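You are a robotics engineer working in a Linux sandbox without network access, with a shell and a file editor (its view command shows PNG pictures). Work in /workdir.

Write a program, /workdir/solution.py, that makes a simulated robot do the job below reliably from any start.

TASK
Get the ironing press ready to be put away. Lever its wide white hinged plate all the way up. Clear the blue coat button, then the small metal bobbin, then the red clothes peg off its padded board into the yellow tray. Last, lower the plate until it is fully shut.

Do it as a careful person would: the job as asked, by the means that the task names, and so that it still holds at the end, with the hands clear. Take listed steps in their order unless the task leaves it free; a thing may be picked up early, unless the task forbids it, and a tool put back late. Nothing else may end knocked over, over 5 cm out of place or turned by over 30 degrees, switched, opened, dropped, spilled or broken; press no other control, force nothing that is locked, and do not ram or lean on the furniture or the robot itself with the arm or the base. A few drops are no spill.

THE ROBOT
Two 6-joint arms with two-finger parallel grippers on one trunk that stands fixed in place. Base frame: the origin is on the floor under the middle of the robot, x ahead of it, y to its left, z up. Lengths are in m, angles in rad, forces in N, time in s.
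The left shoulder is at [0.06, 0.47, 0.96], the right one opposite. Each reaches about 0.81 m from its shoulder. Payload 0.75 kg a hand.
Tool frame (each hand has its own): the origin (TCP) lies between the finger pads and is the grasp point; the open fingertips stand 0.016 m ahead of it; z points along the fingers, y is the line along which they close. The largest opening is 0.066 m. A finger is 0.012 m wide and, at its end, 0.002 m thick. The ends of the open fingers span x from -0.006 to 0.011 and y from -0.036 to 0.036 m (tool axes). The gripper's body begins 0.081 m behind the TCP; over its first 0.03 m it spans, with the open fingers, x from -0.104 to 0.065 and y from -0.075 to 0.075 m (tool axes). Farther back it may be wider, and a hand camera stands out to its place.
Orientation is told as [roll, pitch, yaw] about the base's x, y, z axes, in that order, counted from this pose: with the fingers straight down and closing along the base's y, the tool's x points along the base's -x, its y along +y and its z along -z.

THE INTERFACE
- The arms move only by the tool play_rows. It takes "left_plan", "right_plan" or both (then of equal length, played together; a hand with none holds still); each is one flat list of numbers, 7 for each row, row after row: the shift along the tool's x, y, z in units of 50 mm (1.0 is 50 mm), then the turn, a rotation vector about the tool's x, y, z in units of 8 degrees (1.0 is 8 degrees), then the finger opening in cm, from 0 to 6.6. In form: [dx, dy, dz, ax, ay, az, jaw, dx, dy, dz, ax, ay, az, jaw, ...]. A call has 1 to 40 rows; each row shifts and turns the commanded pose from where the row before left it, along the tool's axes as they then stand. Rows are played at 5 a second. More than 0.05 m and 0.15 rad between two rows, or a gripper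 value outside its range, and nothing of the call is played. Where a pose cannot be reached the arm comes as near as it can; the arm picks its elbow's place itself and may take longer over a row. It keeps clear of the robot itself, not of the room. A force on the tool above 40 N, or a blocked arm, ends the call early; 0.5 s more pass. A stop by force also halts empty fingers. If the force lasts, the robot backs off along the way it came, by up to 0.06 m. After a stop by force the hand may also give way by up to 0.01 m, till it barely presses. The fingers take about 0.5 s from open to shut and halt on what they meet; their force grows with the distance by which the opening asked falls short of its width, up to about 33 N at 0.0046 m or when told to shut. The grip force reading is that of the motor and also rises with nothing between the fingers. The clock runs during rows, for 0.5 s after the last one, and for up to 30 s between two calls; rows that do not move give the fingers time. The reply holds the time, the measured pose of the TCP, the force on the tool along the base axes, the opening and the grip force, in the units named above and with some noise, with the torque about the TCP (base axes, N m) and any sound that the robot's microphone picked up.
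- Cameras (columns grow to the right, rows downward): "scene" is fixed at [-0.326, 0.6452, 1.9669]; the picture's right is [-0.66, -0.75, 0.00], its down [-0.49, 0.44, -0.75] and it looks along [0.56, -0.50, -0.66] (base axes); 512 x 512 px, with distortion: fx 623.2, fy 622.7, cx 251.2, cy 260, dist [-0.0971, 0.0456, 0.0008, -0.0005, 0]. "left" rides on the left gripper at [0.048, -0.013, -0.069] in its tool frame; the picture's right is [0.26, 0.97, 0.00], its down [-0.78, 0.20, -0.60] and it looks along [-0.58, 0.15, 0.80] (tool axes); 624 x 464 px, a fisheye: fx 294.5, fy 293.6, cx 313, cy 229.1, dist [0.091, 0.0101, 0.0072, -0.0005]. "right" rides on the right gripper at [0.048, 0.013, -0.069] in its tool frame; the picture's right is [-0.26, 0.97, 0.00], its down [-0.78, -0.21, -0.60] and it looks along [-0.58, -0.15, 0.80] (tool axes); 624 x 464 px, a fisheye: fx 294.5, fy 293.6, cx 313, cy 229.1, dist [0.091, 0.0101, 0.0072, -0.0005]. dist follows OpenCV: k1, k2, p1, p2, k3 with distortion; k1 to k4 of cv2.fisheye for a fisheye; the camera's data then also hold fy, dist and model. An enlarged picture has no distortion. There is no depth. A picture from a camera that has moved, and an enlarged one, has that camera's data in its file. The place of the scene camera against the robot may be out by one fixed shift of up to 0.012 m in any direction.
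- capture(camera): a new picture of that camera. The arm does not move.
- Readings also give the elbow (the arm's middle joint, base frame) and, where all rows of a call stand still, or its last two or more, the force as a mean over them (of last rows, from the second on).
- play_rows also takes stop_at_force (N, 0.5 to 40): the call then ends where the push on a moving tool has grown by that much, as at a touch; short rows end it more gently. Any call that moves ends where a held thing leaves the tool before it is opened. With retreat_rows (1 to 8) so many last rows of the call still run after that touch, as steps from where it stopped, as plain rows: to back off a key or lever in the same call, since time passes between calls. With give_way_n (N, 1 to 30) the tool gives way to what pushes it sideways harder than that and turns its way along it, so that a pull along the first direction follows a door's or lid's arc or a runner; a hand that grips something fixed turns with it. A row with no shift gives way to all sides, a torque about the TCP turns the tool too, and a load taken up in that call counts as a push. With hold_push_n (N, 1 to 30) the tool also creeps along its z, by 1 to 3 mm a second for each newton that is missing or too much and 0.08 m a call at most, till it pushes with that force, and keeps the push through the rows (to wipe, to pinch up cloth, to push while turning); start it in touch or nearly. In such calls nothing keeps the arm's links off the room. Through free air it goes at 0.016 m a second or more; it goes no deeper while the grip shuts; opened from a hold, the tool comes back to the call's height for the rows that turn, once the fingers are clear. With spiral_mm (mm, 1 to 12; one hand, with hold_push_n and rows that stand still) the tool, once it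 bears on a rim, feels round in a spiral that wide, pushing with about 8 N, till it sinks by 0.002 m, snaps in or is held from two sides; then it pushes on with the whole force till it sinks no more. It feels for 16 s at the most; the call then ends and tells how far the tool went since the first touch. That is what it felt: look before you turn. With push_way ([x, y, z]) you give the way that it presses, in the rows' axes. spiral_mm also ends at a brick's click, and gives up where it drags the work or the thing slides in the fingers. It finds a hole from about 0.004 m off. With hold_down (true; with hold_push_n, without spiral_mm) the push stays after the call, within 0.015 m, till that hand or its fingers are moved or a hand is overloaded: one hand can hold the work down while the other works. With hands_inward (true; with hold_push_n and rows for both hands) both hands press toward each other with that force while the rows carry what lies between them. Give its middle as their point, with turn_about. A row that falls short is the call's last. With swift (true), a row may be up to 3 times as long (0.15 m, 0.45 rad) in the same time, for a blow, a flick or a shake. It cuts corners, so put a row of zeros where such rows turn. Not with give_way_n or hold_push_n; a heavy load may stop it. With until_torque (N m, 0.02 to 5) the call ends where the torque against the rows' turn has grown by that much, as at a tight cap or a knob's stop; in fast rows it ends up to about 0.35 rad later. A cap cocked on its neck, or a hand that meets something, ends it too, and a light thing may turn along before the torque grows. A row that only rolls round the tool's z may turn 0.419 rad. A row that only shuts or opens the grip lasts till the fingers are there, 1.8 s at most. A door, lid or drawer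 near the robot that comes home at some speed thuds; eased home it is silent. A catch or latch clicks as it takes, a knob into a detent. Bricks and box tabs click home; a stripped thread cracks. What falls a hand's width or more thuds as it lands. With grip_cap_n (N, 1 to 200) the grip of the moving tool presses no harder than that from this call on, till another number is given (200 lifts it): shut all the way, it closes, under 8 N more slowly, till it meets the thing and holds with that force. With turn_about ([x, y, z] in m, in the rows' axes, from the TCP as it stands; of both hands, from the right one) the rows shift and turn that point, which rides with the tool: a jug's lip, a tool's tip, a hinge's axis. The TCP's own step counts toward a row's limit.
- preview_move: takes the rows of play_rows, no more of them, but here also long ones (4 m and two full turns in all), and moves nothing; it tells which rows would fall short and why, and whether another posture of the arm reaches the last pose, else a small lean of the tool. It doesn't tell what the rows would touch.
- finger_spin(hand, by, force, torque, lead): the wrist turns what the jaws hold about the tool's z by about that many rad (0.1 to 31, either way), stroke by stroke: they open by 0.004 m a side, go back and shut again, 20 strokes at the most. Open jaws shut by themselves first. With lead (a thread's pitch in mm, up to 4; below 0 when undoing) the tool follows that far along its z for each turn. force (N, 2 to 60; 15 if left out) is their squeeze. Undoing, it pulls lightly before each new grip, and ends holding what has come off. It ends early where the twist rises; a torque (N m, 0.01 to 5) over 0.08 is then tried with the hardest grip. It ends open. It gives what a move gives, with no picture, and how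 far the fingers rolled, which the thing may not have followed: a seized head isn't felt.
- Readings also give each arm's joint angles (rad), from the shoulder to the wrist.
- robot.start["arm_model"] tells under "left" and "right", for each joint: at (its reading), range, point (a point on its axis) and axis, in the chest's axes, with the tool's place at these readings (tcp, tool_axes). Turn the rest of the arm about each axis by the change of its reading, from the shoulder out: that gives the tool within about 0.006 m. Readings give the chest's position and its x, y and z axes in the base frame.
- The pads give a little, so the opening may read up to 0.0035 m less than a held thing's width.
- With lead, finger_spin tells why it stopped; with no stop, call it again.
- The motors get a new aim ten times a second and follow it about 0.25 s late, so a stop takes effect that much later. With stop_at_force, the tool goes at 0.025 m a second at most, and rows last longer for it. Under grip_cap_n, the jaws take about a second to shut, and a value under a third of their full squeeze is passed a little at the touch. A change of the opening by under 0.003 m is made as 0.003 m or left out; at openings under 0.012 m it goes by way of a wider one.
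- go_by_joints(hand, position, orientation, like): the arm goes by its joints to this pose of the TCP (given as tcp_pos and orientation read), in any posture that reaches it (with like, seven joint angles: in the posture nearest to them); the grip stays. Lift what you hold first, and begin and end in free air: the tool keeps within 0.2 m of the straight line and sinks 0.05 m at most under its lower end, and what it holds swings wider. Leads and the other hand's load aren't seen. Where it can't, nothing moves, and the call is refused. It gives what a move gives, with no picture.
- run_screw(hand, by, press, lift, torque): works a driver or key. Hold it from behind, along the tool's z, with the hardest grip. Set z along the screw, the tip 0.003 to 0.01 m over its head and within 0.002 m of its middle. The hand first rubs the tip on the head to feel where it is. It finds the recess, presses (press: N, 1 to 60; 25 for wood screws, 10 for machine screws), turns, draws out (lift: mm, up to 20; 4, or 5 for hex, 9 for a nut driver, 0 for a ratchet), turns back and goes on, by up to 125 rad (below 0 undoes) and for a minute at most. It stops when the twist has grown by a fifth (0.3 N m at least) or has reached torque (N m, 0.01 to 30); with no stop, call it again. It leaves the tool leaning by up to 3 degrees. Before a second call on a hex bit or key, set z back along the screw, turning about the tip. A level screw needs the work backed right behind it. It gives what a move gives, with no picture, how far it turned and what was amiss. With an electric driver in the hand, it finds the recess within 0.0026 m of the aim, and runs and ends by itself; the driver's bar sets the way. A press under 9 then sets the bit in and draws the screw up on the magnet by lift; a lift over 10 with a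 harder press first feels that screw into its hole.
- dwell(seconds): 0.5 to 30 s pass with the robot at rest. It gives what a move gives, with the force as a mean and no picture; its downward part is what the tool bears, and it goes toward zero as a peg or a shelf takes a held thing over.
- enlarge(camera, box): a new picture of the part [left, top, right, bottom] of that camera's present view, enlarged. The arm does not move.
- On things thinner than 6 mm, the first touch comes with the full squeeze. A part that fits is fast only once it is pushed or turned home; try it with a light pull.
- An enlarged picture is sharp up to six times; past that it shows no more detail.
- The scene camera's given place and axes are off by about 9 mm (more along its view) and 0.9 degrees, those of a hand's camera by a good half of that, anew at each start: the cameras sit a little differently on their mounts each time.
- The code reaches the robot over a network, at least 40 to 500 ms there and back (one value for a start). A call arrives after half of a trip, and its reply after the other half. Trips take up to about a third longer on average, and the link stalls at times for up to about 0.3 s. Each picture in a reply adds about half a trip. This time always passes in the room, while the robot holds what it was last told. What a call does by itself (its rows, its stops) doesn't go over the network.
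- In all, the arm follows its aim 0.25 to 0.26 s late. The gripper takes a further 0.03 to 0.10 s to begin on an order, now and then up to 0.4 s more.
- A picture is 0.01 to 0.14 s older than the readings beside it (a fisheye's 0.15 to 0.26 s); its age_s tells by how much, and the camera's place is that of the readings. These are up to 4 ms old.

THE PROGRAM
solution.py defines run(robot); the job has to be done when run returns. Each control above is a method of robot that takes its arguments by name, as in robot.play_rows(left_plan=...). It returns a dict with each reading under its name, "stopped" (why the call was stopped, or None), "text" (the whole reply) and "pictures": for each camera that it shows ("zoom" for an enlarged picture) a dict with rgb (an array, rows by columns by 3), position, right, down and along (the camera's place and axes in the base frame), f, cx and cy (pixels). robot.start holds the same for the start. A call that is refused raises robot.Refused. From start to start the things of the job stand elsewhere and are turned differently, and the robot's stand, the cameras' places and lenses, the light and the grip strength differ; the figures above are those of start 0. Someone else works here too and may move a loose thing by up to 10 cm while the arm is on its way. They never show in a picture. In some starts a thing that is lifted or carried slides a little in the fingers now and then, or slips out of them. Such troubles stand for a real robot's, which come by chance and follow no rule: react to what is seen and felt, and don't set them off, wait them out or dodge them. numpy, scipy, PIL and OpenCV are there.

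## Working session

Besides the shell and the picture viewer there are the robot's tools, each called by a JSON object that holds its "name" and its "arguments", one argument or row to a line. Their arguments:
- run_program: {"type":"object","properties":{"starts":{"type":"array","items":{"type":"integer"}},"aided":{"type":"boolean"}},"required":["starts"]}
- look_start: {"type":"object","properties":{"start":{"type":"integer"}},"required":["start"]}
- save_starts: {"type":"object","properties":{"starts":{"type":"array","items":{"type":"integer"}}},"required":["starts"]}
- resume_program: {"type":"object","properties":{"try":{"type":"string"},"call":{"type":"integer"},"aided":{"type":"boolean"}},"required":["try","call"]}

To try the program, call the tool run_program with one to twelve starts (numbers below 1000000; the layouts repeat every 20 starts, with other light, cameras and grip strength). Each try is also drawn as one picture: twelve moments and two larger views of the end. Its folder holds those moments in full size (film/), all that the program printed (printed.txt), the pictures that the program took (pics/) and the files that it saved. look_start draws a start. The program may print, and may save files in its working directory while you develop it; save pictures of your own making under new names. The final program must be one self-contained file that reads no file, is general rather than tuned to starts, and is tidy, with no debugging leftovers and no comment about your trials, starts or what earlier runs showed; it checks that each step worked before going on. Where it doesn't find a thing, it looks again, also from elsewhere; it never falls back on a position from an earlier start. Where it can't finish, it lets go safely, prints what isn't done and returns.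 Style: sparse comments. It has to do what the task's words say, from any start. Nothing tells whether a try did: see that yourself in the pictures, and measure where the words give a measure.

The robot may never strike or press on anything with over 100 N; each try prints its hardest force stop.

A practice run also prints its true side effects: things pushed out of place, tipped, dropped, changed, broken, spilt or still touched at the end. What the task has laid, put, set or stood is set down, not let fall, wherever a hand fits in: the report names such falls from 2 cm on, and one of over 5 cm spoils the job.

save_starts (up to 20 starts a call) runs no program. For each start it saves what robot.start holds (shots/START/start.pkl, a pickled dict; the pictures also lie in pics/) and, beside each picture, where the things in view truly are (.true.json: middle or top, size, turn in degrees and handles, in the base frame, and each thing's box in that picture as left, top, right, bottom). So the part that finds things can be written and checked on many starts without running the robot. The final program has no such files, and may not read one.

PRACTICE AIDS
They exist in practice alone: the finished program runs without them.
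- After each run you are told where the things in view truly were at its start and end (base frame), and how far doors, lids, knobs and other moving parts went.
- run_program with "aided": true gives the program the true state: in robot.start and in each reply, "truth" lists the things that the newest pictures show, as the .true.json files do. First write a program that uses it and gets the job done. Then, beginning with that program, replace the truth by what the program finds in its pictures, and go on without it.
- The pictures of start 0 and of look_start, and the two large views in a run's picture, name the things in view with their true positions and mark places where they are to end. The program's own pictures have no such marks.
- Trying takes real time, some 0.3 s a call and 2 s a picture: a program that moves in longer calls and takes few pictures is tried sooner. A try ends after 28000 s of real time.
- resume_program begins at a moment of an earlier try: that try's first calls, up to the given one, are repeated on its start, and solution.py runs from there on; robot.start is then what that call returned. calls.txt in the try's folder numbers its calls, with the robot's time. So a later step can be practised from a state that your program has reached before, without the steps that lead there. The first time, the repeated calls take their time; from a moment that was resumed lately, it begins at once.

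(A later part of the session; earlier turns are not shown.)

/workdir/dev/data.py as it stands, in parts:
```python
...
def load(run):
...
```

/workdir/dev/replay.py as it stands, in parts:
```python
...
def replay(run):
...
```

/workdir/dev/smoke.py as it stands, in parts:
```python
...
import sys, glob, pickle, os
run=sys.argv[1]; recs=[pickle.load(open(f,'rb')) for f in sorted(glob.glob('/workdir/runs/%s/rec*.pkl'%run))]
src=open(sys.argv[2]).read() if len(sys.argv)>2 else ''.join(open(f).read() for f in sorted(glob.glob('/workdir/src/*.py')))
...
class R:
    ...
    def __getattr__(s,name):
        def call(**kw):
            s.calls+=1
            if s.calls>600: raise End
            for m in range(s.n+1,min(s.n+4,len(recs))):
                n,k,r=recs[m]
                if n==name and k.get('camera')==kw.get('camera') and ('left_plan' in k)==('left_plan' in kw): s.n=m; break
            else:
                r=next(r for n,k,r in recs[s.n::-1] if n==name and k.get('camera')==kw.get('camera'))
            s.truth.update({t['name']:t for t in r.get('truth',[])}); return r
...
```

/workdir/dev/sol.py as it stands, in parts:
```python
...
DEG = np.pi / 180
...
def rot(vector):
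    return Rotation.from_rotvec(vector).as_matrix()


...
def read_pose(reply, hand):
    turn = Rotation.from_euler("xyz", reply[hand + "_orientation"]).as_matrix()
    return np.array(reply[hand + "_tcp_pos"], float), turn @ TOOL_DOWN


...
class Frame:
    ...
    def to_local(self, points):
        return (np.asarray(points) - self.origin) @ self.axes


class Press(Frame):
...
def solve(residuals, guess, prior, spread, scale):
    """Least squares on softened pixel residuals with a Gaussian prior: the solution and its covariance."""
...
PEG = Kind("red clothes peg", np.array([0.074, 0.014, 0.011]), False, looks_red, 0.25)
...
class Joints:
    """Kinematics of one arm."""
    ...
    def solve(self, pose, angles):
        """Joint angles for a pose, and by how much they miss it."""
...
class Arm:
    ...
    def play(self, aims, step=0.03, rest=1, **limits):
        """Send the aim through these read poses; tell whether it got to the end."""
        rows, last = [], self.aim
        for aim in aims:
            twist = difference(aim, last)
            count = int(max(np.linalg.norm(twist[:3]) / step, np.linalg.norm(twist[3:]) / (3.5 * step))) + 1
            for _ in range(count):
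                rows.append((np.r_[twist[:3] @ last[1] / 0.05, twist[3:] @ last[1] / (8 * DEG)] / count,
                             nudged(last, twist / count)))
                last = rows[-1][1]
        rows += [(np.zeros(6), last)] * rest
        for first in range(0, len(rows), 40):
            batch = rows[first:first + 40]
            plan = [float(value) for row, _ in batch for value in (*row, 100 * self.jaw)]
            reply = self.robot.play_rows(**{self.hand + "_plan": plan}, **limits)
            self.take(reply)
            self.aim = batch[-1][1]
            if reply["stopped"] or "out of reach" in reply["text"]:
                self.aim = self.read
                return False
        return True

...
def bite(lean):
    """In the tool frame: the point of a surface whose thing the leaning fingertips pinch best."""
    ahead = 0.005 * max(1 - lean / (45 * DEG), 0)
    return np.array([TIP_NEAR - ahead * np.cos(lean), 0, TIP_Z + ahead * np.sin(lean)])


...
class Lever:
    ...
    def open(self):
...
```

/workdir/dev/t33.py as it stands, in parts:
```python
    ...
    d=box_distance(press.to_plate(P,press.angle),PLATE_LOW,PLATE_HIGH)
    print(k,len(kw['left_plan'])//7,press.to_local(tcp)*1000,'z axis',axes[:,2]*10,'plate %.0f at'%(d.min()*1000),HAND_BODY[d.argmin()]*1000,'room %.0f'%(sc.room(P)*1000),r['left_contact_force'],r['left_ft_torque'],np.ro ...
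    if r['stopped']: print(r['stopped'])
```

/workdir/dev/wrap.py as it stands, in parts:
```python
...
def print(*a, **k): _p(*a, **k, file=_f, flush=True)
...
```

```bash
cd /workdir; grep -v "blue coat button \[\|metal bobbin \[\|guess" runs/026_start48/log.txt | cut -c1-165 | sed 's/np.int64//; s/np.float64//' | awk 'NR<=32 || /red clothes peg left/ {p=1} NR==33 {p=0} p' | head -170
```

```text
press [582.7 -46.2 880.4] -0.3 25.2 [-5.4 -2.4 -1.2]
grip -0.19 held 23.8 true 23.8 F [ 4  1 -1] w 0.0143 1.07 bz 0.887
   look: expected 25.2 seen 24.0 true 23.7 tipped -0.15 score 1.45
   shift [ 0.1 63.4  1.2]
goal 24.0 push 12.0 sw -0.18 held 24.0 true 23.7 F [ 5 21 -5] w 0.0143 1.07 bz 0.887
goal 27.0 push 12.0 sw -0.10 held 25.9 true 25.5 F [ 1 21 -4] w 0.0143 1.09 bz 0.887
goal 28.9 push 13.7 sw -0.05 held 28.3 true 28.0 F [ 2 24 -3] w 0.0146 1.10 bz 0.887
goal 31.3 push 14.5 sw 0.01 held 31.2 true 30.8 F [-4 13 -7] w 0.0146 1.10 bz 0.887
goal 34.2 push 14.7 sw 0.09 held 34.4 true 33.9 F [-3 20 -4] w 0.0146 1.11 bz 0.887
goal 37.4 push 14.5 sw 0.17 held 37.4 true 37.0 F [-2 19 -3] w 0.0146 1.11 bz 0.887
goal 40.4 push 14.4 sw 0.25 held 40.5 true 40.2 F [-3 17 -3] w 0.0146 1.12 bz 0.887
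goal 43.5 push 14.2 sw 0.33 held 43.8 true 43.5 F [ 1 23  3] w 0.0143 1.13 bz 0.887
goal 46.8 push 13.8 sw 0.43 held 47.0 true 46.7 F [-1 18  0] w 0.014 1.14 bz 0.887
goal 50.0 push 13.5 sw 0.52 held 50.1 true 49.8 F [ 3 22  2] w 0.0138 1.15 bz 0.887
   look: expected 50.1 seen 50.5 true 49.8 tipped 0.01 score 1.46
goal 53.1 push 13.4 sw 0.62 held 53.0 true 52.7 F [ 3 20  3] w 0.0135 1.17 bz 0.887
   look: expected 50.5 seen 53.3 true 52.8 tipped -0.04 score 1.57
goal 56.0 push 13.4 sw 0.73 held 56.1 true 55.7 F [-3 11 -2] w 0.0133 1.18 bz 0.887
   look: expected 53.3 seen 56.4 true 55.7 tipped -0.08 score 1.51
goal 59.1 push 13.4 sw 0.86 held 58.8 true 58.4 F [-7 11 -1] w 0.013 1.21 bz 0.887
   look: expected 56.4 seen 58.9 true 58.4 tipped -0.08 score 1.42
goal 60.4 push 13.7 sw 0.94 held 60.1 true 59.6 F [-11   5  -2] w 0.0127 1.24 bz 0.887
   look: expected 58.9 seen 60.2 true 59.6 tipped -0.09 score 1.33
goal 60.9 push 14.1 sw 0.98 held 60.8 true 60.0 F [-15   4  -2] w 0.0127 1.25 bz 0.887
   look: expected 60.2 seen 60.5 true 60.0 tipped -0.08 score 1.34
goal 61.6 push 14.3 sw 1.03 held 61.0 true 60.0 F [-16   3  -1] w 0.012 1.26 bz 0.887
   look: expected 60.5 seen 60.5 true 60.0 tipped -0.07 score 1.29
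relaxed held 60.8 true 60.0 F [2 5 1] w 0.0117 1.26 bz 0.887
left held 56.3 true 60.0 F [15  9  3] w 0.0497 1.58 bz 0.887
   look: expected 60.0 seen 60.6 true 60.0 tipped 0.02 score 1.61
   view (-0.26, 0.22, 0.16) ((39), (0.8545462810424492))
      tray [-203.5  166.2  -85. ] -88.9 deg score 0.63 seen 1.00
red clothes peg left 270 12 0.6
   hover ((26), (1.555170328947006)) [0.57, 0.54, 1.29, 0.22, 1.19, -1.06]
      red clothes peg [-85.1 191.6   0. ] 0.53 on the board yaw 90 true [-85. 190.   5.]
   view (-0.26, 0.22, 0.16) ((37), (0.7478302444880115))
      tray [-207.1  167.4  -85. ] 90.0 deg score 0.51 seen 0.97
      red clothes peg [-86.1 190.9   0. ] 0.73 on the board yaw -81 true [-89. 190.   7.]
red clothes peg left -81 12 0.4
   hover ((14), (1.7815045738086173)) [0.59, 0.54, 1.3, 0.2, 1.17, -0.88]
      red clothes peg [-87.1 191.4   0. ] 0.67 on the board yaw -82 true [-89. 190.   7.]
   view (-0.26, 0.22, 0.16) ((35), (0.5372298347813262))
      tray [-207.1  168.4  -85. ] -88.7 deg score 0.52 seen 0.96
      red clothes peg [-86.4 193.6   0. ] 0.72 on the board yaw -82 true [-89. 190.   7.]
red clothes peg left -82 12 0.4
   hover ((12), (1.5018580719755543)) [0.58, 0.53, 1.32, 0.21, 1.16, -0.9]
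      red clothes peg [-86.9 191.6   0. ] 0.66 on the board yaw -81 true [-89. 190.   7.]
   view (-0.26, 0.22, 0.16) ((38), (0.2782527396086973))
      tray [-205.8  168.4  -85. ] -88.6 deg score 0.51 seen 0.95
      red clothes peg [-87.6 193.9   0. ] 0.72 on the board yaw -80 true [-90. 190.   7.]
red clothes peg left -80 12 0.4
   hover ((13), (1.3031214281147683)) [0.58, 0.53, 1.32, 0.21, 1.15, -0.87]
      red clothes peg [-90.1 191.3   0. ] 0.67 on the board yaw -80 true [-90. 190.   7.]
   view (-0.26, 0.22, 0.16) ((32), (0.5635519479626329))
      tray [-207.   165.7  -85. ] 90.0 deg score 0.50 seen 0.96
      red clothes peg [-107.1  188.8    0. ] 0.67 on the board yaw -76 true [-107.  187.    5.]
red clothes peg left -76 12 0.3
   hover ((14), (0.27189421417251414)) [0.61, 0.49, 1.37, 0.19, 1.12, -0.8]
      red clothes peg [-107.1  187.3    0. ] 0.54 on the board yaw -76 true [-107.  187.    5.]
   view (-0.26, 0.22, 0.16) ((37), (0.21989032038431153))
      tray [-207.   166.2  -85. ] 90.0 deg score 0.48 seen 0.95
      red clothes peg [-106.1  187.5    0. ] 0.66 on the board yaw -77 true [-107.  187.    5.]
red clothes peg left -77 12 0.3
   hover ((12), (0.37358346341677184)) [0.6, 0.5, 1.37, 0.19, 1.12, -0.8]
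      red clothes peg [-106.6  187.     0. ] 0.55 on the board yaw -76 true [-107.  187.    5.]
   view (-0.26, 0.22, 0.16) ((38), (0.2747609141489762))
      tray [-207.   166.2  -85. ] -88.6 deg score 0.51 seen 0.94
      red clothes peg [-106.1  189.3    0. ] 0.67 on the board yaw -77 true [-107.  187.    5.]
red clothes peg left -77 12 0.3
   hover ((12), (0.45315082170280774)) [0.6, 0.5, 1.36, 0.2, 1.12, -0.81]
      red clothes peg [-106.6  187.3    0. ] 0.54 on the board yaw -76 true [-107.  187.    5.]
   view (-0.26, 0.22, 0.16) ((32), (0.4927636742107048))
      tray [-207.1  167.9  -85. ] -88.7 deg score 0.50 seen 0.94
      red clothes peg [-106.9  190.     0. ] 0.67 on the board yaw -75 true [-107.  187.    5.]
red clothes peg left -75 12 0.3
   hover ((11), (0.5925233129265656)) [0.6, 0.49, 1.38, 0.19, 1.11, -0.77]
      red clothes peg [-107.4  188.5    0. ] 0.55 on the board yaw -76 true [-107.  187.    5.]
  [199] STOP stopped in row 9 (left hand): the force on the tool passed its limit at 40 N (the readings are from after the stop); the commanded pose is now the measu
   view (-0.26, 0.22, 0.16) ((44), (0.5778214586534199))
      tray [-207.   166.7  -85. ] -88.3 deg score 0.51 seen 0.99
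      red clothes peg [-105.6  187.8    0. ] 0.67 on the board yaw -78 true [-107.  187.    5.]
red clothes peg left -78 12 0.3
   hover ((5), (0.31009982194716956)) [0.59, 0.51, 1.27, 0.2, 1.2, -0.82]
      red clothes peg [-107.1  184.8    0. ] 0.56 on the board yaw -76 true [-107.  187.    5.]
      touch 0.008 [-1.1  1.4 -0.7] tip -0.7 [-11.5   7.   10.9]
      red clothes peg [-107.1  184.8    0. ] 0.53 on the board yaw -77 true [-107.  187.    5.]
      red clothes peg [-107.1  184.8    0. ] 0.53 on the board yaw -77 true [-107.  187.    5.]
   landed: along 1.6 across 1.0 miss [-1.3  1.3  0. ]
   width 0.013
   set down in the tray [-218.   166.3  -81. ] [  0. -11.] -93 8 1.7 0.013
      touch 0.008 [-1.9  0.3 -0.4] tip -0.4 [-4.3  6.1 11.6]
   down True 0.013 [0.8, 0.48, 1.72, 0.18, 0.82, -0.91]
   yellow 1.00 of 12
Stopped because the red clothes peg could not be moved. Not done: put the red clothes peg into the tray; shut the plate.
```

```bash
cd /workdir/dev; cat > t53.py <<'EOF'
from data import *
import sys
from replay import replay
run,a,b=sys.argv[1],int(sys.argv[2]),int(sys.argv[3])
o=replay(run); press=Press(*o['press'],60*DEG)
recs=[pickle.load(open(f,'rb')) for f in sorted(glob.glob('/workdir/runs/%s/rec*.pkl'%run))]
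if a<0: print([(i,r[0][0]) for i,r in enumerate(recs) if r[0]=='capture']); print([(f[0],f[1][:3],f[3]) for f in o['finds'] if f[1]==PEG.name and f[3]==0.02]); sys.exit()
for i in range(a,b):
    n,kw,r=recs[i]
    if n!='play_rows' or 'left_plan' not in kw: print(i,n); continue
    rows=np.array(kw['left_plan']).reshape(-1,7); s=o['state'][i]['left']; tcp,ax=s['pose']
    tip=press.to_local(tcp+ax@bite(12*DEG))*1000
    print(i,'rows',len(rows),'sum',rows[:,:3].sum(0)*50,rows[:,3:6].sum(0)*8,'tip',tip,'F',np.array(r['left_contact_force']),'q',np.round(s['angles'],3).tolist(),'err',s['error'][:3]*1000)
EOF
python t53.py 026_start48 -1 0
```

```text
[(2, 'c'), (4, 'c'), (6, 'c'), (14, 'c'), (25, 'c'), (27, 'c'), (29, 'c'), (31, 'c'), (33, 'c'), (35, 'c'), (37, 'c'), (43, 'c'), (46, 'c'), (49, 'c'), (55, 'c'), (60, 'c'), (65, 'c'), (67, 'c'), (71, 'c'), (76, 'c'), (78, 'c'), (80, 'c'), (86, 'c'), (91, 'c'), (93, 'c'), (98, 'c'), (103, 'c'), (105, 'c'), (110, 'c'), (117, 'c'), (122, 'c'), (129, 'c'), (134, 'c'), (141, 'c'), (146, 'c'), (153, 'c'), (158, 'c'), (165, 'c'), (170, 'c'), (177, 'c'), (182, 'c'), (189, 'c'), (194, 'c'), (202, 'c'), (207, 'c'), (213, 'c'), (218, 'c'), (220, 'c'), (222, 'c'), (228, 'c')]
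[(110, 'red', 0.02), (122, 'red', 0.02), (134, 'red', 0.02), (146, 'red', 0.02), (158, 'red', 0.02), (170, 'red', 0.02), (182, 'red', 0.02), (194, 'red', 0.02), (207, 'red', 0.02), (213, 'red', 0.02), (207, 'red', 0.02)]
```

```bash
cd /workdir/dev; python t53.py 026_start48 105 118; echo; python t53.py 026_start48 153 165;  echo; python t53.py 026_start48 194 213; python - <<'EOF'
import pickle
r=pickle.load(open('/workdir/runs/026_start48/rec112.pkl','rb')); print(r[2]['text'][:600])
r=pickle.load(open('/workdir/runs/026_start48/rec000.pkl','rb')); print(r[2]['arm_model']['left']['range'])
EOF
```

```text
105 capture
106 rows 14 sum [-64.9 138.3 127.3] [ 9.  -3.5 53.7] tip [-100.7  194.1   20.8] F [-17.3  10.   -1.1] q [0.566, 0.522, 1.295, 0.252, 1.161, -1.098] err [ 3.  -0.5 -7.4]
107 rows 2 sum [ 8.1 -8.6 11.8] [ 2.7  2.9 -1.7] tip [-104.7  198.4   11.8] F [-14.8   9.2   0.4] q [0.568, 0.542, 1.287, 0.237, 1.191, -1.068] err [ 3.1 -0.3 -7.1]
108 rows 2 sum [-1.2 -1.2  0.6] [-0.1  0.3  0.1] tip [-104.7  198.3   11.7] F [-4.3  4.5  4.7] q [0.569, 0.543, 1.286, 0.234, 1.192, -1.064] err [ 3.1 -0.3 -7.1]
109 rows 2 sum [-1.2 -1.1  0.5] [-0.   0.2  0.3] tip [-104.9  198.3   11.6] F [-3.6  3.7  4.9] q [0.574, 0.542, 1.286, 0.224, 1.19, -1.055] err [ 3.2 -0.3 -7.1]
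110 capture
111 rows 3 sum [ 8.7 17.2 14.2] [-0.4 -0.1 -1.6] tip [-93.4 199.   -1. ] F [-16.1   7.6   9.9] q [0.561, 0.581, 1.257, 0.232, 1.183, -1.06] err [ 4.8  0.3 -8.9]
112 rows 2 sum [-2.7 -3.7  4.2] [0.3 0.5 0.4] tip [-92.9 198.6  -1.2] F [-12.8  10.6  12.5] q [0.563, 0.583, 1.253, 0.225, 1.183, -1.052] err [ 4.8  0.3 -8.8]
113 rows 2 sum [-1.  -0.8  0.2] [0.  0.  2.7] tip [-92.4 198.9  -1.5] F [-18.9  14.   11.1] q [0.564, 0.583, 1.253, 0.22, 1.182, -1.084] err [ 4.8  0.3 -8.8]
114 rows 2 sum [-5.6 -3.1  0.1] [ 0.8 -1.4 -2.5] tip [-92.4 197.1  -1.3] F [-11.3  11.5  10.9] q [0.562, 0.586, 1.249, 0.232, 1.183, -1.056] err [ 4.8  0.3 -8.9]
115 rows 6 sum [  2.1 -39.2 -60.8] [-1.2  0.6 -0.2] tip [-136.7  211.4   28.8] F [15.4 -9.2 -1.9] q [0.589, 0.424, 1.416, 0.224, 1.204, -1.016] err [ 5.3  0.8 -8.5]
116 rows 11 sum [  63.5 -114.8 -101.3] [-10.7   1.3 -53.2] tip [-272.2  234.4  127.9] F [ 11.7 -11.8   2.9] q [0.869, -0.067, 1.754, -0.019, 1.271, 0.278] err [ 8.6  1.9 -6.6]
117 capture

153 capture
154 rows 11 sum [-89.2 105.2 146.3] [ 8.3 -3.1 40.1] tip [-116.5  195.     6.9] F [ 3.3 -2.7  6.2] q [0.604, 0.476, 1.409, 0.196, 1.074, -0.803] err [ 4.4 -1.4 -8.9]
155 rows 2 sum [-1.9  1.9 -5.8] [ 0.3  0.8 -1. ] tip [-116.3  196.3    7.6] F [-17.1  11.4  -2.3] q [0.602, 0.492, 1.377, 0.191, 1.116, -0.779] err [ 4.5 -1.2 -8.8]
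156 rows 2 sum [-1.7 -2.4  0.5] [0.  0.1 0.3] tip [-116.   196.2    7.7] F [-12.5   9.7  -1.3] q [0.603, 0.492, 1.377, 0.19, 1.115, -0.774] err [ 4.5 -1.2 -8.8]
157 rows 2 sum [-0.3 -0.4  0.1] [-0.   0.1  1.7] tip [-116.1  195.6    7.8] F [-15.8  11.1  -2.2] q [0.605, 0.493, 1.374, 0.186, 1.117, -0.8] err [ 4.5 -1.2 -8.8]
158 capture
159 rows 3 sum [-4.   4.9 19.3] [-1.4 -2.3 -1.8] tip [-106.4  187.4   -1.1] F [ 5.6 -1.7 15.3] q [0.605, 0.507, 1.388, 0.2, 1.035, -0.791] err [ 4.2 -1.6 -9.1]
160 rows 2 sum [ 7.2 -5.6  1.3] [ 1.5  2.2 -0. ] tip [-107.9  187.7   -1.3] F [ 5.2 -2.3  8.8] q [0.606, 0.506, 1.39, 0.2, 1.038, -0.774] err [ 4.2 -1.6 -9.1]
161 rows 2 sum [0.7 0.6 0.1] [-0.3  0.3  2. ] tip [-109.   188.    -1.1] F [ 3.6 -2.   9. ] q [0.606, 0.506, 1.389, 0.2, 1.046, -0.8] err [ 4.2 -1.6 -9. ]
162 rows 2 sum [0.9 0.8 0. ] [-0.3  0.3 -0.9] tip [-110.   189.2   -1.2] F [ 0.8 -0.2  9.4] q [0.608, 0.506, 1.388, 0.192, 1.053, -0.787] err [ 4.3 -1.5 -9. ]
163 rows 6 sum [  0.5 -18.1 -50.8] [-0.3 -0.7 -0.4] tip [-132.6  201.6   18. ] F [ 18.  -11.7  -2. ] q [0.619, 0.436, 1.431, 0.173, 1.13, -0.756] err [ 4.8 -1.  -8.6]
164 rows 8 sum [  79.4 -102.9 -108.8] [ -7.4   2.4 -39.9] tip [-273.7  233.3  118.4] F [ 11.1 -10.3   1.6] q [0.871, -0.052, 1.767, -0.02, 1.263, 0.265] err [ 7.9  0.4 -6.7]

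194 capture
195 rows 3 sum [-4.   5.  18.2] [-1.4 -2.5  1.1] tip [-106.1  188.    -0.7] F [ 2.2  0.3 13.9] q [0.599, 0.506, 1.391, 0.214, 1.032, -0.815] err [ 4.1 -1.7 -8.9]
196 rows 3 sum [ 7.5 -5.6  2.3] [ 1.5  2.3 -1.3] tip [-108.9  188.8   -1.1] F [ 0.3 -0.2  7.5] q [0.601, 0.506, 1.39, 0.211, 1.046, -0.799] err [ 4.1 -1.6 -8.8]
197 rows 2 sum [ 1.   1.1 -0. ] [-0.3  0.3  0.2] tip [-109.3  188.9   -1.3] F [-1.4  1.   6.9] q [0.606, 0.507, 1.389, 0.199, 1.048, -0.789] err [ 4.2 -1.5 -8.8]
198 rows 2 sum [ 0.9  2.1 -0.9] [ 0.5 -0.7 -1.1] tip [-109.2  188.8   -0.9] F [ 6.7 -7.4 12.2] q [0.599, 0.507, 1.39, 0.217, 1.048, -0.786] err [ 4.1 -1.6 -8.8]
199 rows 9 sum [15.2 -9.1 24.7] [1.6 2.9 1.9] tip [-109.5  189.9   -0.6] F [-3.6  1.5 -0.9] q [0.598, 0.492, 1.415, 0.219, 1.022, -0.81] err [ 4.1 -1.7 -8.9]
200 rows 6 sum [ -6.2 -17.3 -48.7] [ 1.   1.7 -0.8] tip [-126.6  194.4   36.1] F [ 17.9 -12.8  -1.8] q [0.615, 0.434, 1.377, 0.194, 1.162, -0.747] err [ 4.7 -1.1 -8.6]
201 rows 8 sum [  76.4 -102.5 -113.6] [ -7.9   2.8 -39.1] tip [-265.3  225.7  141.4] F [ 12.2 -12.3   2.8] q [0.869, -0.038, 1.676, -0.022, 1.318, 0.267] err [ 7.8  0.3 -6.6]
202 capture
203 rows 12 sum [-93.7 117.3 141.6] [ 8.5 -2.7 42.3] tip [-103.2  183.6   27.5] F [-16.   11.3  -1.9] q [0.599, 0.524, 1.258, 0.197, 1.188, -0.819] err [ 3.4 -3.6 -8.5]
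204 rows 2 sum [  0.9  -1.6 -14.2] [-0.8 -1.2  0.2] tip [-102.3  185.6   25.5] F [ 18.4 -13.5   1.3] q [0.592, 0.524, 1.265, 0.206, 1.182, -0.832] err [ 3.3 -3.7 -8.6]
205 rows 2 sum [ 5.2 -0.3 -2. ] [-0.8  1.  -1.7] tip [-104.3  190.7   22.9] F [ 20.6 -14.5   0.1] q [0.592, 0.513, 1.291, 0.19, 1.17, -0.802] err [ 3.4 -3.7 -8.4]
206 rows 2 sum [-10.   -0.  -13.3] [ 0.5 -1.   2. ] tip [-104.9  188.1   32.5] F [ 0.3 -0.4 -9.2] q [0.592, 0.507, 1.27, 0.202, 1.195, -0.82] err [ 3.4 -3.6 -8.5]
207 capture
208 rows 6 sum [13.2 -9.6 57.8] [ 2.1  2.3 -0.2] tip [-109.8  183.     2. ] F [-0.6  1.7  4.9] q [0.605, 0.537, 1.324, 0.209, 1.119, -0.84] err [ 3.1 -3.7 -8.5]
209 rows 4 sum [-10.9  14.8 -32.7] [-3.8 -2.7 -1.4] tip [-100.3  183.2   10.5] F [ 0.  -0.1 -9.4] q [0.6, 0.535, 1.3, 0.192, 1.117, -0.803] err [ 3.2 -3.8 -8.6]
210 rows 3 sum [  8.8 -10.9   4.2] [2.5 1.5 1.1] tip [-107.8  186.     9.6] F [ 18.1 -13.2  -1.8] q [0.6, 0.532, 1.306, 0.2, 1.147, -0.825] err [ 3.2 -3.7 -8.4]
211 rows 2 sum [-0.1  0.6  4. ] [-0.4 -0.6  0. ] tip [-109.   186.3    5.3] F [ 17.6 -12.7  -0.7] q [0.6, 0.53, 1.323, 0.206, 1.129, -0.833] err [ 3.2 -3.7 -8.5]
212 rows 9 sum [11.2 -0.4 35.6] [ 1.9  2.3 -0.7] tip [-108.4  186.1    0.1] F [-11.5   7.   10.9] q [0.598, 0.531, 1.344, 0.21, 1.097, -0.838] err [ 2.9 -3.9 -7.8]
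t: 169.7
left_tcp_pos: [0.486, 0.152, 0.9052]
left_orientation: [-0.009, -0.246, -1.541]
left_contact_force: [-12.8, 10.6, 12.5]
left_ft_torque: [0.29, 0.14, 0.05]
left_width: 0.045
left_gripper_force: 0.0
left_joint angles: [0.564, 0.583, 0.0, 1.255, 0.223, 1.182, -1.051]
left_elbow: [0.242, 0.3549, 1.1779]
right_tcp_pos: [0.2818, -0.3932, 1.1574]
right_orientation: [0.026, -0.14, 0.37]
right_contact_force: [0.2, 0.1, 0.6]
right_ft_torque: [0.0, 0.01, -0.03]
right_width: 0.0658
right_gripper_force: 0.1
right_joint angles: [0.304, -0.447, 0.0, 1.682, 0.035, 1.77, -0.059]
right_elbow: [-0.012, 
[[-3.05433, 3.05433], [-1.81514, 1.22173], [0.0, 0.0], [0.03491, 3.10669], [-3.05433, 3.05433], [-1.8326, 2.19911], [-3.05433, 3.05433]]
```

```bash
cd /workdir/dev; cat > t54.py <<'EOF'
from data import *
import sys
run,hand=sys.argv[1],sys.argv[2]; a,b=int(sys.argv[3]),int(sys.argv[4])
recs=[pickle.load(open(f,'rb')) for f in sorted(glob.glob('/workdir/runs/%s/rec*.pkl'%run))]
J=Joints(recs[0][2],hand); aim=read_pose(recs[0][2],hand); prev=None
for i,(n,kw,r) in enumerate(recs):
    if n!='play_rows' or hand+'_plan' not in kw: continue
    for row in np.array(kw[hand+'_plan']).reshape(-1,7):
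        aim=(aim[0]+aim[1]@row[:3]*.05, aim[1]@rot(row[3:6]*8*DEG))
    read=read_pose(r,hand); q=J.solve(read,np.array(r[hand+'_joint angles'])[J.used])[0]
    if r['stopped'] or 'out of reach' in r['text']: aim=read; print(i,'RESET')
    lead=J.solve(aim,q)[0]-q
    if a<=i<b: print(i,'%2d'%(len(kw[hand+'_plan'])//7),'lead',np.round(lead*1000).astype(int),'dq',np.round((q-(q if prev is None else prev))*1000).astype(int),'d',(aim[0]-read[0])*1000,'F',np.round(r[hand+'_contact_force']).astype(int), r['text'].split('\n')[-1][:60] if 'chest' not in r['text'].split('\n')[-1] else '')
    prev=q
EOF
python t54.py 026_start48 left 0 125 | cut -c1-170
```

```text
1 11 lead [-11   8 -23  13   3  -7] dq [0 0 0 0 0 0] d [ 2.3 -1.7  4.8] F [-2  6 -4] 
45  7 lead [ -6  11 -11  15  -5 -10] dq [-258  308  133  233 -166 -219] d [ 2.4 -3.7 -0.5] F [-6  6 -1] 
47 14 lead [ -3   9 -22  18   6  -5] dq [ -47  798 -724   55 -544 -274] d [ 1.7 -3.   2.8] F [-20  20  -2] 
48  2 lead [  2 -14 -19  14  -1  -3] dq [  8   0 -14  10   8  11] d [ 0.6 -5.1 17.5] F [-11  13  -5] 
50  5 lead [ -4   2  14   7 -12  -9] dq [-11  15  40 -13 -50  -4] d [ 0.5  2.1 -5.4] F [ 2 -3  9] 
51  3 lead [ -1 -22  15  14  -9  -9] dq [ -2   0   5   7 -12  -4] d [-1.2  0.1  9.6] F [ 14 -15   6] 
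52  2 lead [  6 -23   4  12  10   0] dq [ 0 -7 12  5 -1 -8] d [-5.1 -2.9 12.8] F [ 12 -10   1] 
53  3 lead [  1 -22  -9  17  -8 -12] dq [  8  -1 -23 -22  24  24] d [ 0.6 -4.8 19.6] F [-10  11  -5] 
54 12 lead [-3 16 17 12  8 -2] dq [ -6   8  16  23 -38 -23] d [ -3.9   4.7 -18.5] F [ 10 -13  16] 
56  4 lead [ -1 -25   1  13  12   9] dq [ -1 -16  21   6  14   0] d [-1.8 -0.1 14.5] F [ 19 -21   3] 
57  2 lead [  4 -27  -3   7  -5  -3] dq [  0  -2 -19 -12  25  18] d [-1.1 -4.3 20.4] F [-10  12  -5] 
58  2 lead [  3 -31  12  15 -20  -8] dq [  4   1  -1   6  -4 -14] d [-1.5 -3.6 18.2] F [ 2 -1  0] 
59 10 lead [-2 13 11 16  5  0] dq [ -3   7  15   2 -26  -6] d [ -3.1   2.6 -13.6] F [-13  14   5] 
61  3 lead [ 4 14  8 16  7 -1] dq [-6 -2  3  0 -2  1] d [ -6.   -0.7 -13.5] F [ 7 -6 12] 
62  3 lead [ 3 14  8 20  7 -6] dq [ 1  0  0 -4  0  5] d [ -6.   -0.7 -13.5] F [ 7 -5 12] 
63  7 lead [  1 -41  -9  15   4  -2] dq [  9  -3 -56   4  77   5] d [-0.4 -3.2 31.3] F [-4  5 -8] 
64 13 lead [ -2 -40   6  19   2 -11] dq [  28 -471  724  -18  -46   33] d [-1.7 -0.2 18. ] F [ 12 -15  -2] 
66  4 lead [  3 -37  10  15  -3  -5] dq [   0 -135  136    2   10    7] d [-4.  -0.9 14. ] F [ 12 -12  -3] 
68  9 lead [ 4  0  8 18 -7 -9] dq [   1  252  -33   -3 -250    0] d [-3.8 -1.3 -1.9] F [ 3 -1  6] 
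69  3 lead [ 4 -2 10 15 -5 -3] dq [  1  40  13   4 -56  -6] d [-4.2 -0.4 -1.8] F [ 2 -3  6] 
70  5 lead [  3  13  12  21   2 -15] dq [  2  11   5 -25 -14  16] d [ -6.8   2.9 -10.4] F [ 4 -4 10] 
72  3 lead [  2  14  12  32   3 -24] dq [  1  -1   0 -11  -1   9] d [ -7.4   2.8 -10.9] F [ 4 -5  1] 
73  6 lead [  3 -40  -8  16  -4 -12] dq [-1 -3 -9  1 23  3] d [ 3.3 -8.4 23.6] F [  0   1 -10] 
74  9 lead [ -1 -41 -11  19   3 -16] dq [   5 -190 -152   11  350   -8] d [ 0.1 -3.1 24.6] F [ 1  0 -9] 
75  6 lead [  3 -38   4   5   3   9] dq [   7 -299   27  -21  515  205] d [-4.7  2.2 13.1] F [ 7 -7 -2] 
77  2 lead [  5 -37   2   9   2   2] dq [ 1 -3  0 15  2  8] d [-5.6  0.7 13.7] F [10 -9  1] 
79 12 lead [ -2  14 -30  10  10  -3] dq [-125  704 -667   45 -230 -271] d [ 3.  -3.1  2. ] F [-20  18  -4] 
81  4 lead [ 4  2  8  6 -8  6] dq [  0  31  31 -11 -54   0] d [-2.5 -2.1 -3.3] F [ 4 -2  7] 
82  3 lead [ -1 -33   3  15  -8 -11] dq [ 7 -1  5  2 16 23] d [ 0.4 -2.8 19.8] F [10 -8 -1] 
83  3 lead [ -4 -31  -3  12 -11  -9] dq [ -5  -1 -24   6 -11 -19] d [ 3.2 -1.9 21.1] F [-2  2 -3] 
84  2 lead [ -3 -33  10   3  -9   1] dq [-2  1 10 -3 -5  1] d [ 1.1  0.5 17.4] F [ 17 -15   2] 
85 10 lead [ 1 17  7  9  5 -4] dq [  1   0  25  -6 -15   5] d [ -4.2   0.8 -13.3] F [-15  13   7] 
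87  3 lead [ 0 17  7  9  5 -3] dq [ 1  0 -1  0  1 -1] d [ -3.7   1.4 -13.5] F [-7  6  9] 
88  3 lead [ 0 17  7  9  5 -3] dq [0 0 0 0 0 0] d [ -3.7   1.4 -13.5] F [-6  6 10] 
89  7 lead [  0 -43   4  11  -9  -3] dq [ -1  -2 -88   7  93  -8] d [-0.2 -2.4 25.7] F [-6  5 -8] 
90 13 lead [ -3 -36   9   8 -12  -7] dq [  88 -461  759 -179 -186  612] d [ 0.3 -0.3 14.4] F [ 13 -14  -1] 
92  4 lead [  2 -32   2  10   6  -7] dq [  51 -126  115  -19   26   61] d [-2.7 -0.3 12.5] F [ 12 -13  -2] 
94  9 lead [  0   0   9  17  -7 -12] dq [ -58  252   -9  -32 -263    6] d [-3.   0.2 -2.8] F [-3  3  3] 
95  3 lead [  2   3  12  16 -16 -19] dq [  3  37  15 -15 -47  27] d [-4.1 -0.6 -4.6] F [ 3 -2  7] 
96  2 lead [  2   4  10  13 -13  -9] dq [  2   0   8  16 -10 -28] d [-3.2 -0.4 -4.1] F [ 3 -2  6] 
97  6 lead [  0  20  11  24   7 -15] dq [  1  13   3 -17 -15  30] d [ -7.8   4.8 -12.9] F [ 5 -4 14] 
99 RESET
99  3 lead [0 0 0 0 0 0] dq [ 0 -1 -1 -1  2  2] d [0. 0. 0.] F [-3  2  0] 
100  5 lead [  0 -30 -57  22  68 -21] dq [  0 -15  31  -1 -41   1] d [ 7.9 -9.1 26.5] F [10 -9 -8] 
101  9 lead [ -1  -5 -99  14  75 -17] dq [   1 -235  -89   78  310 -100] d [  9.3 -11.   31.8] F [  1   0 -10] 
102  6 lead [   0   15 -106    1   66    1] dq [  36 -245  -47  137  380 -365] d [ 6.8 -8.3 27.6] F [ 1 -2 -9] 
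104  2 lead [  0  47 -97   0  63   2] dq [  6  -1  -1 -14   0  15] d [ 8.4 -9.5 12.4] F [-7  9 -6] 
106 14 lead [   3   35 -106   -7   62   25] dq [ -294   588  -439   257   -96 -1333] d [10.5 -8.6 13.6] F [-17  10  -1] 
107  2 lead [   9   39 -100  -13   76   35] dq [  2  20  -8 -16  30  30] d [ 5.8 -7.7  9. ] F [-15   9   0] 
108  2 lead [ 13  38 -99 -16  75  35] dq [ 1  1 -1 -2  1  4] d [ 4.6 -9.   8.9] F [-4  4  5] 
109  2 lead [ 13  39 -99  -9  76  27] dq [  4  -1   0 -11  -1   8] d [  3.8 -10.1   9. ] F [-4  4  5] 
111  3 lead [   1   50 -103  -16   65   30] dq [-13  39 -29   8  -8  -4] d [10.7 -5.   3.5] F [-16   8  10] 
112  2 lead [  10   54 -100  -15   66   28] dq [ 3  2 -4 -7  0  8] d [ 6.7 -8.2  0.4] F [-13  11  12] 
113  2 lead [  11   54 -100  -11   67   16] dq [  1   0   0  -4  -1 -32] d [ 5.6 -9.5  0.7] F [-19  14  11] 
114  2 lead [ 14  51 -95   7  66  24] dq [-2  3 -5 12  1 28] d [  2.1 -13.3   1.6] F [-11  12  11] 
115  6 lead [  11    7 -114  -13   83   30] dq [  27 -162  167   -8   21   40] d [  7.9 -10.7  30.3] F [15 -9 -2] 
116 11 lead [  4  14 -89   0  70   7] dq [ 280 -491  338 -243   67 1294] d [ 3.4 -6.3 22.1] F [ 12 -12   3] 
118 12 lead [   2   36 -109   -8   65   23] dq [ -288   586  -451   234  -133 -1199] d [11.4 -8.2 13.9] F [-17  10  -1] 
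119  2 lead [  10   36 -109  -14   80   31] dq [ 0 15 -1 -8 28 29] d [ 6.9 -9.1 13.4] F [-14  10  -2] 
120  2 lead [  12   35 -108  -16   75   33] dq [ 1  1 -1 -2  6  5] d [  7.1 -10.2  13.6] F [-11   8  -1] 
121  2 lead [  11   34 -107  -14   76   28] dq [ 4  1  0 -4 -1  5] d [ 7.1 -9.7 13.8] F [-2  3  4] 
123  3 lead [   1   51 -105  -13   67   23] dq [-15  23  -7  23 -29 -56] d [10.5 -6.1  3.6] F [-18  10   8] 
124  2 lead [   8   52 -100  -24   72   33] dq [ 2  4 -5 -6 -4 29] d [ 7.5 -5.9  1.4] F [-5  3 12] 
199 RESET
```

```bash
cd /workdir/dev; python - <<'EOF'
import pickle,glob
seen=0
for f in sorted(glob.glob('/workdir/runs/0[12]*/rec*.pkl')):
    n,kw,r=pickle.load(open(f,'rb'))
    if 'out of reach' in r.get('text','') and f.split('/')[3][:3]>='017':
        L=[l for l in r['text'].split('\n') if 'reach' in l]
        k=[x for x in kw if 'plan' in x][0]
        print(f[14:],k[:5],len(kw[k])//7,'stopped=',r['stopped'] and r['stopped'][:20],'|',' '.join(L)[:330])
r=pickle.load(open('/workdir/runs/026_start48/rec199.pkl','rb'))[2]; print(r['stopped'])
EOF
python t54.py 024_start45 left 128 150 | cut -c1-150
```

```text
019_start5/rec139.pkl left_ 3 stopped= None | left hand out of reach, approached as far as the arm can: row 1 (row 1: the arm can't take that pose from this posture; short by 0.0 m and 0.052 rad)
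021_start5/rec111.pkl left_ 3 stopped= None | left hand out of reach, approached as far as the arm can: row 1 (row 1: the arm can't take that pose from this posture; short by 0.0 m and 0.052 rad)
024_start45/rec135.pkl left_ 3 stopped= None | left hand out of reach, approached as far as the arm can: row 1 (row 1: the arm can't take that pose from this posture; short by 0.0 m and 0.052 rad)
026_start48/rec099.pkl left_ 3 stopped= None | left hand out of reach, approached as far as the arm can: row 1 (row 1: the arm can't take that pose from this posture; short by 0.0 m and 0.052 rad)
stopped in row 9 (left hand): the force on the tool passed its limit at 40 N (the readings are from after the stop); the commanded pose is now the measured one
128  5 lead [ 6 45  6  7  7  3] dq [ -1   4   9  14 -26 -16] d [-10.2   3.7 -20.5] F [-3  1 24] stops so far: 1, the hardest at 40 N
129 11 lead [  0 -21 -11  11   2   0] dq [  12 -204 -130  -64  342   80] d [ 1.9 -3.5 12.6] F [ 0  1 -8] stops so far: 1, the hardest at 40 N
131  8 lead [-1  5  4 18 -6 -5] dq [  -6  162  109   35 -252  -50] d [-1.4 -0.8 -2.6] F [ 2 -2  6] stops so far: 1, the hardest at 40 N
132  3 lead [  3  10   2  26   0 -14] dq [  3  37  20   6 -70  -6] d [-3.7 -1.9 -4.3] F [ 2 -1 10] stops so far: 1, the hardest at 40 N
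133  5 lead [ 4 39  7 20  4 -7] dq [ -1   3   3  14 -17 -18] d [ -9.5   2.6 -18.2] F [ 2  1 23] stops so far: 1, the hardest at 40 N
135 RESET
135  3 lead [0 0 0 0 0 0] dq [ 1  0 -1  1  1  2] d [0. 0. 0.] F [-1  0  1] stops so far: 1, the hardest at 40 N
136  4 lead [  0 -37 -59 -12  81   8] dq [  1  -6  39  14 -57   3] d [ 9.2 -8.5 26.9] F [ 5 -2 -7] stops so far: 1, the hardest at 40 N
137  8 lead [ -2  -6 -99  -3  81   5] dq [   2 -264  -89  -65  340   80] d [11.9 -9.3 31.2] F [  0   1 -10] stops so far: 1, the hardest at 40 N
138  6 lead [ -13   46 -130   12   84  -21] dq [ 287   40 -403 -164  509  647] d [11.2 -9.9 20.9] F [-7 12 -6] stops so far: 1, the hardest at 40 N
140  2 lead [ -17   47 -121   17   81  -25] dq [ -2   6  -1   7   0 -10] d [11.3 -8.4 17.4] F [-2  2  3] stops so far: 1, the hardest at 40 N
142  6 lead [ -12   74 -199   13  123  -36] dq [  80  476 -606 -118  105  349] d [10.2 -7.9 20.9] F [-12  21  -6] stops so far: 1, the hardest at 40 N
144  6 lead [ -16   12 -108   11   75  -23] dq [ -88 -486  623  131 -126 -368] d [ 9.1 -4.4 28.7] F [  8 -14   3] stops so far: 1, the hardest at 40 N
146  8 lead [ -40   55 -139   26   54  -52] dq [ 233 -489    6 -244  208  219] d [10.5 -5.5 27.5] F [ 2  0 -9] stops so far: 1, the hardest at 40 N
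```

```bash
cd /workdir/dev; sed -i "s/if r\['stopped'\] or 'out of reach' in r\['text'\]: aim=read/if r['stopped'] or ('out of reach' in r['text'] and len(sys.argv)<6): aim=read/; s/, r\['text'\].split.*/)/" t54.py; python t54.py 026_start48 left 96 113 x | cut -c1-130; echo;  python t54.py 024_start45 left 133 147 x | cut -c1-130; echo; python t54.py 021_start5 left 108 125 x | cut -c1-130; python - <<'EOF'
import pickle
for i in (97,99,100):
    n,kw,r=pickle.load(open('/workdir/runs/026_start48/rec%03d.pkl'%i,'rb')); print(kw if i==99 else ''); print([l for l in r['text'].split('\n') if not l.startswith(('right','chest'))])
EOF
```

```text
96  2 lead [  2   4  10  13 -13  -9] dq [  2   0   8  16 -10 -28] d [-3.2 -0.4 -4.1] F [ 3 -2  6]
97  6 lead [  0  20  11  24   7 -15] dq [  1  13   3 -17 -15  30] d [ -7.8   4.8 -12.9] F [ 5 -4 14]
99  3 lead [  0  21  11  24   6 -17] dq [ 0 -1 -1 -1  2  2] d [ -7.8   4.8 -13.4] F [-3  2  0]
100  5 lead [ -1  -8 -48  45  75 -37] dq [  0 -15  31  -1 -41   1] d [ 1.1 -4.8 12.7] F [10 -9 -8]
101  9 lead [ -6  20 -96  32  86 -29] dq [   1 -235  -89   78  310 -100] d [ 7.  -9.1 18.3] F [  1   0 -10]
102  6 lead [ -10   44 -110   18   82  -10] dq [  36 -245  -47  137  380 -365] d [ 8.  -8.4 17.3] F [ 1 -2 -9]
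104  2 lead [ -10   75 -101   16   78   -8] dq [  6  -1  -1 -14   0  15] d [ 9.1 -9.3  2. ] F [-7  9 -6]
106 14 lead [  2  61 -96  -4  68  25] dq [ -294   588  -439   257   -96 -1333] d [ 6.9 -6.  -3.7] F [-17  10  -1]
107  2 lead [  7  64 -88 -10  81  34] dq [  2  20  -8 -16  30  30] d [ 1.8 -4.9 -7.8] F [-15   9   0]
108  2 lead [ 11  64 -88 -13  80  35] dq [ 1  1 -1 -2  1  4] d [ 0.6 -6.1 -8. ] F [-4  4  5]
109  2 lead [ 11  64 -88  -5  82  26] dq [  4  -1   0 -11  -1   8] d [-0.3 -7.2 -7.9] F [-4  4  5]
111  3 lead [ -1  75 -90 -13  69  30] dq [-13  39 -29   8  -8  -4] d [  6.   -1.8 -13.8] F [-16   8  10]
112  2 lead [  8  79 -87 -12  70  27] dq [ 3  2 -4 -7  0  8] d [  1.9  -4.9 -16.9] F [-13  11  12]
199 RESET

133  5 lead [ 4 39  7 20  4 -7] dq [ -1   3   3  14 -17 -18] d [ -9.5   2.6 -18.2] F [ 2  1 23]
135  3 lead [ 3 40  8 20  3 -8] dq [ 1  0 -1  1  1  2] d [ -9.4   3.4 -18.7] F [-1  0  1]
136  4 lead [  2   3 -51   7  84   1] dq [  1  -6  39  14 -57   3] d [ 0.8 -5.6  7.8] F [ 5 -2 -7]
137  8 lead [ -3  35 -95  11  87   2] dq [   2 -264  -89  -65  340   80] d [ 9.1 -9.  12.4] F [  0   1 -10]
138  6 lead [ -26   86 -130   39   89  -32] dq [ 287   40 -403 -164  509  647] d [ 12.6 -11.6   3.1] F [-7 12 -6]
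140  2 lead [ -29   87 -121   43   86  -35] dq [ -2   6  -1   7   0 -10] d [ 12.4 -10.1  -0.3] F [-2  2  3]
142  6 lead [ -22  112 -197   43  126  -40] dq [  80  476 -606 -118  105  349] d [10.3 -8.7 -2.3] F [-12  21  -6]
144  6 lead [ -28   52 -108   37   81  -33] dq [ -88 -486  623  131 -126 -368] d [10.7 -6.3 11.1] F [  8 -14   3]
146  8 lead [ -90   96 -148   77   55  -81] dq [ 233 -489    6 -244  208  219] d [ 20.1 -11.4  15.4] F [ 2  0 -9]

108  3 lead [  0   0  16  14 -19  -7] dq [ -1  49  14   0 -62   0] d [-3.1  0.5 -3.5] F [ 2 -2  7]
109  6 lead [ 3 17 17 20  5  1] dq [  1  16   7  -5 -29  -8] d [-10.2   4.1 -12.4] F [ 0  0 12]
111  3 lead [ 3 18 18 24  4 -4] dq [ 1  0 -1 -4  2  5] d [-10.4   4.2 -12.8] F [0 1 1]
112  4 lead [  1  -9 -32  24  78  -1] dq [  0 -21  44   0 -49  -2] d [-2.9 -1.5  8. ] F [10 -8 -4]
113  9 lead [ -3  10 -72  14  74   2] dq [   0 -250  -95   19  345  -10] d [ 5.3 -5.7 15.3] F [ -1  -1 -10]
114  6 lead [ -12   61 -103   27   77   -7] dq [ 229  -25 -330  -50  489  310] d [ 6.8 -9.4  5.8] F [-7 10 -7]
116  2 lead [-15  66 -97  24  73  -7] dq [ -1   7  -2   3  -1 -11] d [ 8.3 -8.1  2. ] F [-4  5  1]
118 14 lead [ -6  61 -96   9  67  24] dq [ -276   577  -482   232   -62 -1280] d [ 6.4 -3.5 -4.6] F [-17  12  -1]
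120  3 lead [-11  77 -87   3  74  20] dq [-10  56 -62  -5  23   3] d [  4.5   2.7 -17.2] F [-12   7   7]
121  2 lead [-13  78 -86  -3  73  21] dq [-1  1 -1  2  1 -1] d [  5.7   4.6 -18.4] F [-12   6   9]
122  2 lead [-13  79 -87  -3  74  20] dq [0 0 0 0 0 1] d [  5.7   4.6 -18.4] F [-12   5  10]
123  2 lead [-13  78 -86  -3  74  21] dq [ 0  0 -1  0  0  0] d [  5.6   4.6 -18.4] F [-12   5   9]
124  9 lead [-11 102 -35  -5  66  22] dq [ -1  -4   9   3 -10  -1] d [ -5.5  12.3 -46.7] F [ 14 -13  34]
130 RESET

['t: 149.0', 'left_tcp_pos: [0.3934, 0.1485, 0.8231]', 'left_orientation: [-0.038, -0.295, -0.281]', 'left_contact_force: [5.3, -4.1, 13.5]', 'left_ft_torque: [0.04, -0.06, -0.06]', 'left_width: 0.02', 'left_gripper_force: 15.9', 'left_joint angles: [0.817, 0.433, 0.0, 1.84, -0.202, 0.606, 0.681]', 'left_elbow: [0.1831, 0.3389, 1.2069]', "left joints allow a turn about the tool's z of: [3.665, -2.269]"]
{'left_plan': [0.0, 0.0, 0.0, 0.0, 0.0, 0.0, 2.8000000000000003, 0.0, 0.0, 0.0, 0.0, 0.0, 0.0, 2.8000000000000003, 0.0, 0.0, 0.0, 0.0, 0.0, 0.0, 2.8000000000000003]}
['t: 151.2', 'left_tcp_pos: [0.3934, 0.1485, 0.8236]', 'left_orientation: [-0.038, -0.295, -0.279]', 'left_contact_force: [-3.1, 2.5, -0.2]', 'left_mean force: [-2.24, 2.66, -0.35]', 'left_ft_torque: [-0.23, -0.23, -0.09]', 'left_width: 0.0281', 'left_gripper_force: 0.0', 'left_joint angles: [0.817, 0.431, 0.0, 1.84, -0.202, 0.607, 0.682]', 'left_elbow: [0.1831, 0.3389, 1.2079]', "left hand out of reach, approached as far as the arm can: row 1 (row 1: the arm can't take that pose from this posture; short by 0.0 m and 0.052 rad)", "left joints allow a turn about the tool's z of: [3.665, -2.269]"]

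['t: 152.8', 'left_tcp_pos: [0.3913, 0.1492, 0.8241]', 'left_orientation: [-0.056, -0.314, -0.279]', 'left_contact_force: [9.7, -8.6, -8.0]', 'left_ft_torque: [-0.23, -0.26, -0.08]', 'left_width: 0.0281', 'left_gripper_force: 0.1', 'left_joint angles: [0.817, 0.415, 0.0, 1.871, -0.206, 0.565, 0.686]', 'left_elbow: [0.1799, 0.3421, 1.2102]', "left joints allow a turn about the tool's z of: [3.665, -2.269]"]
```

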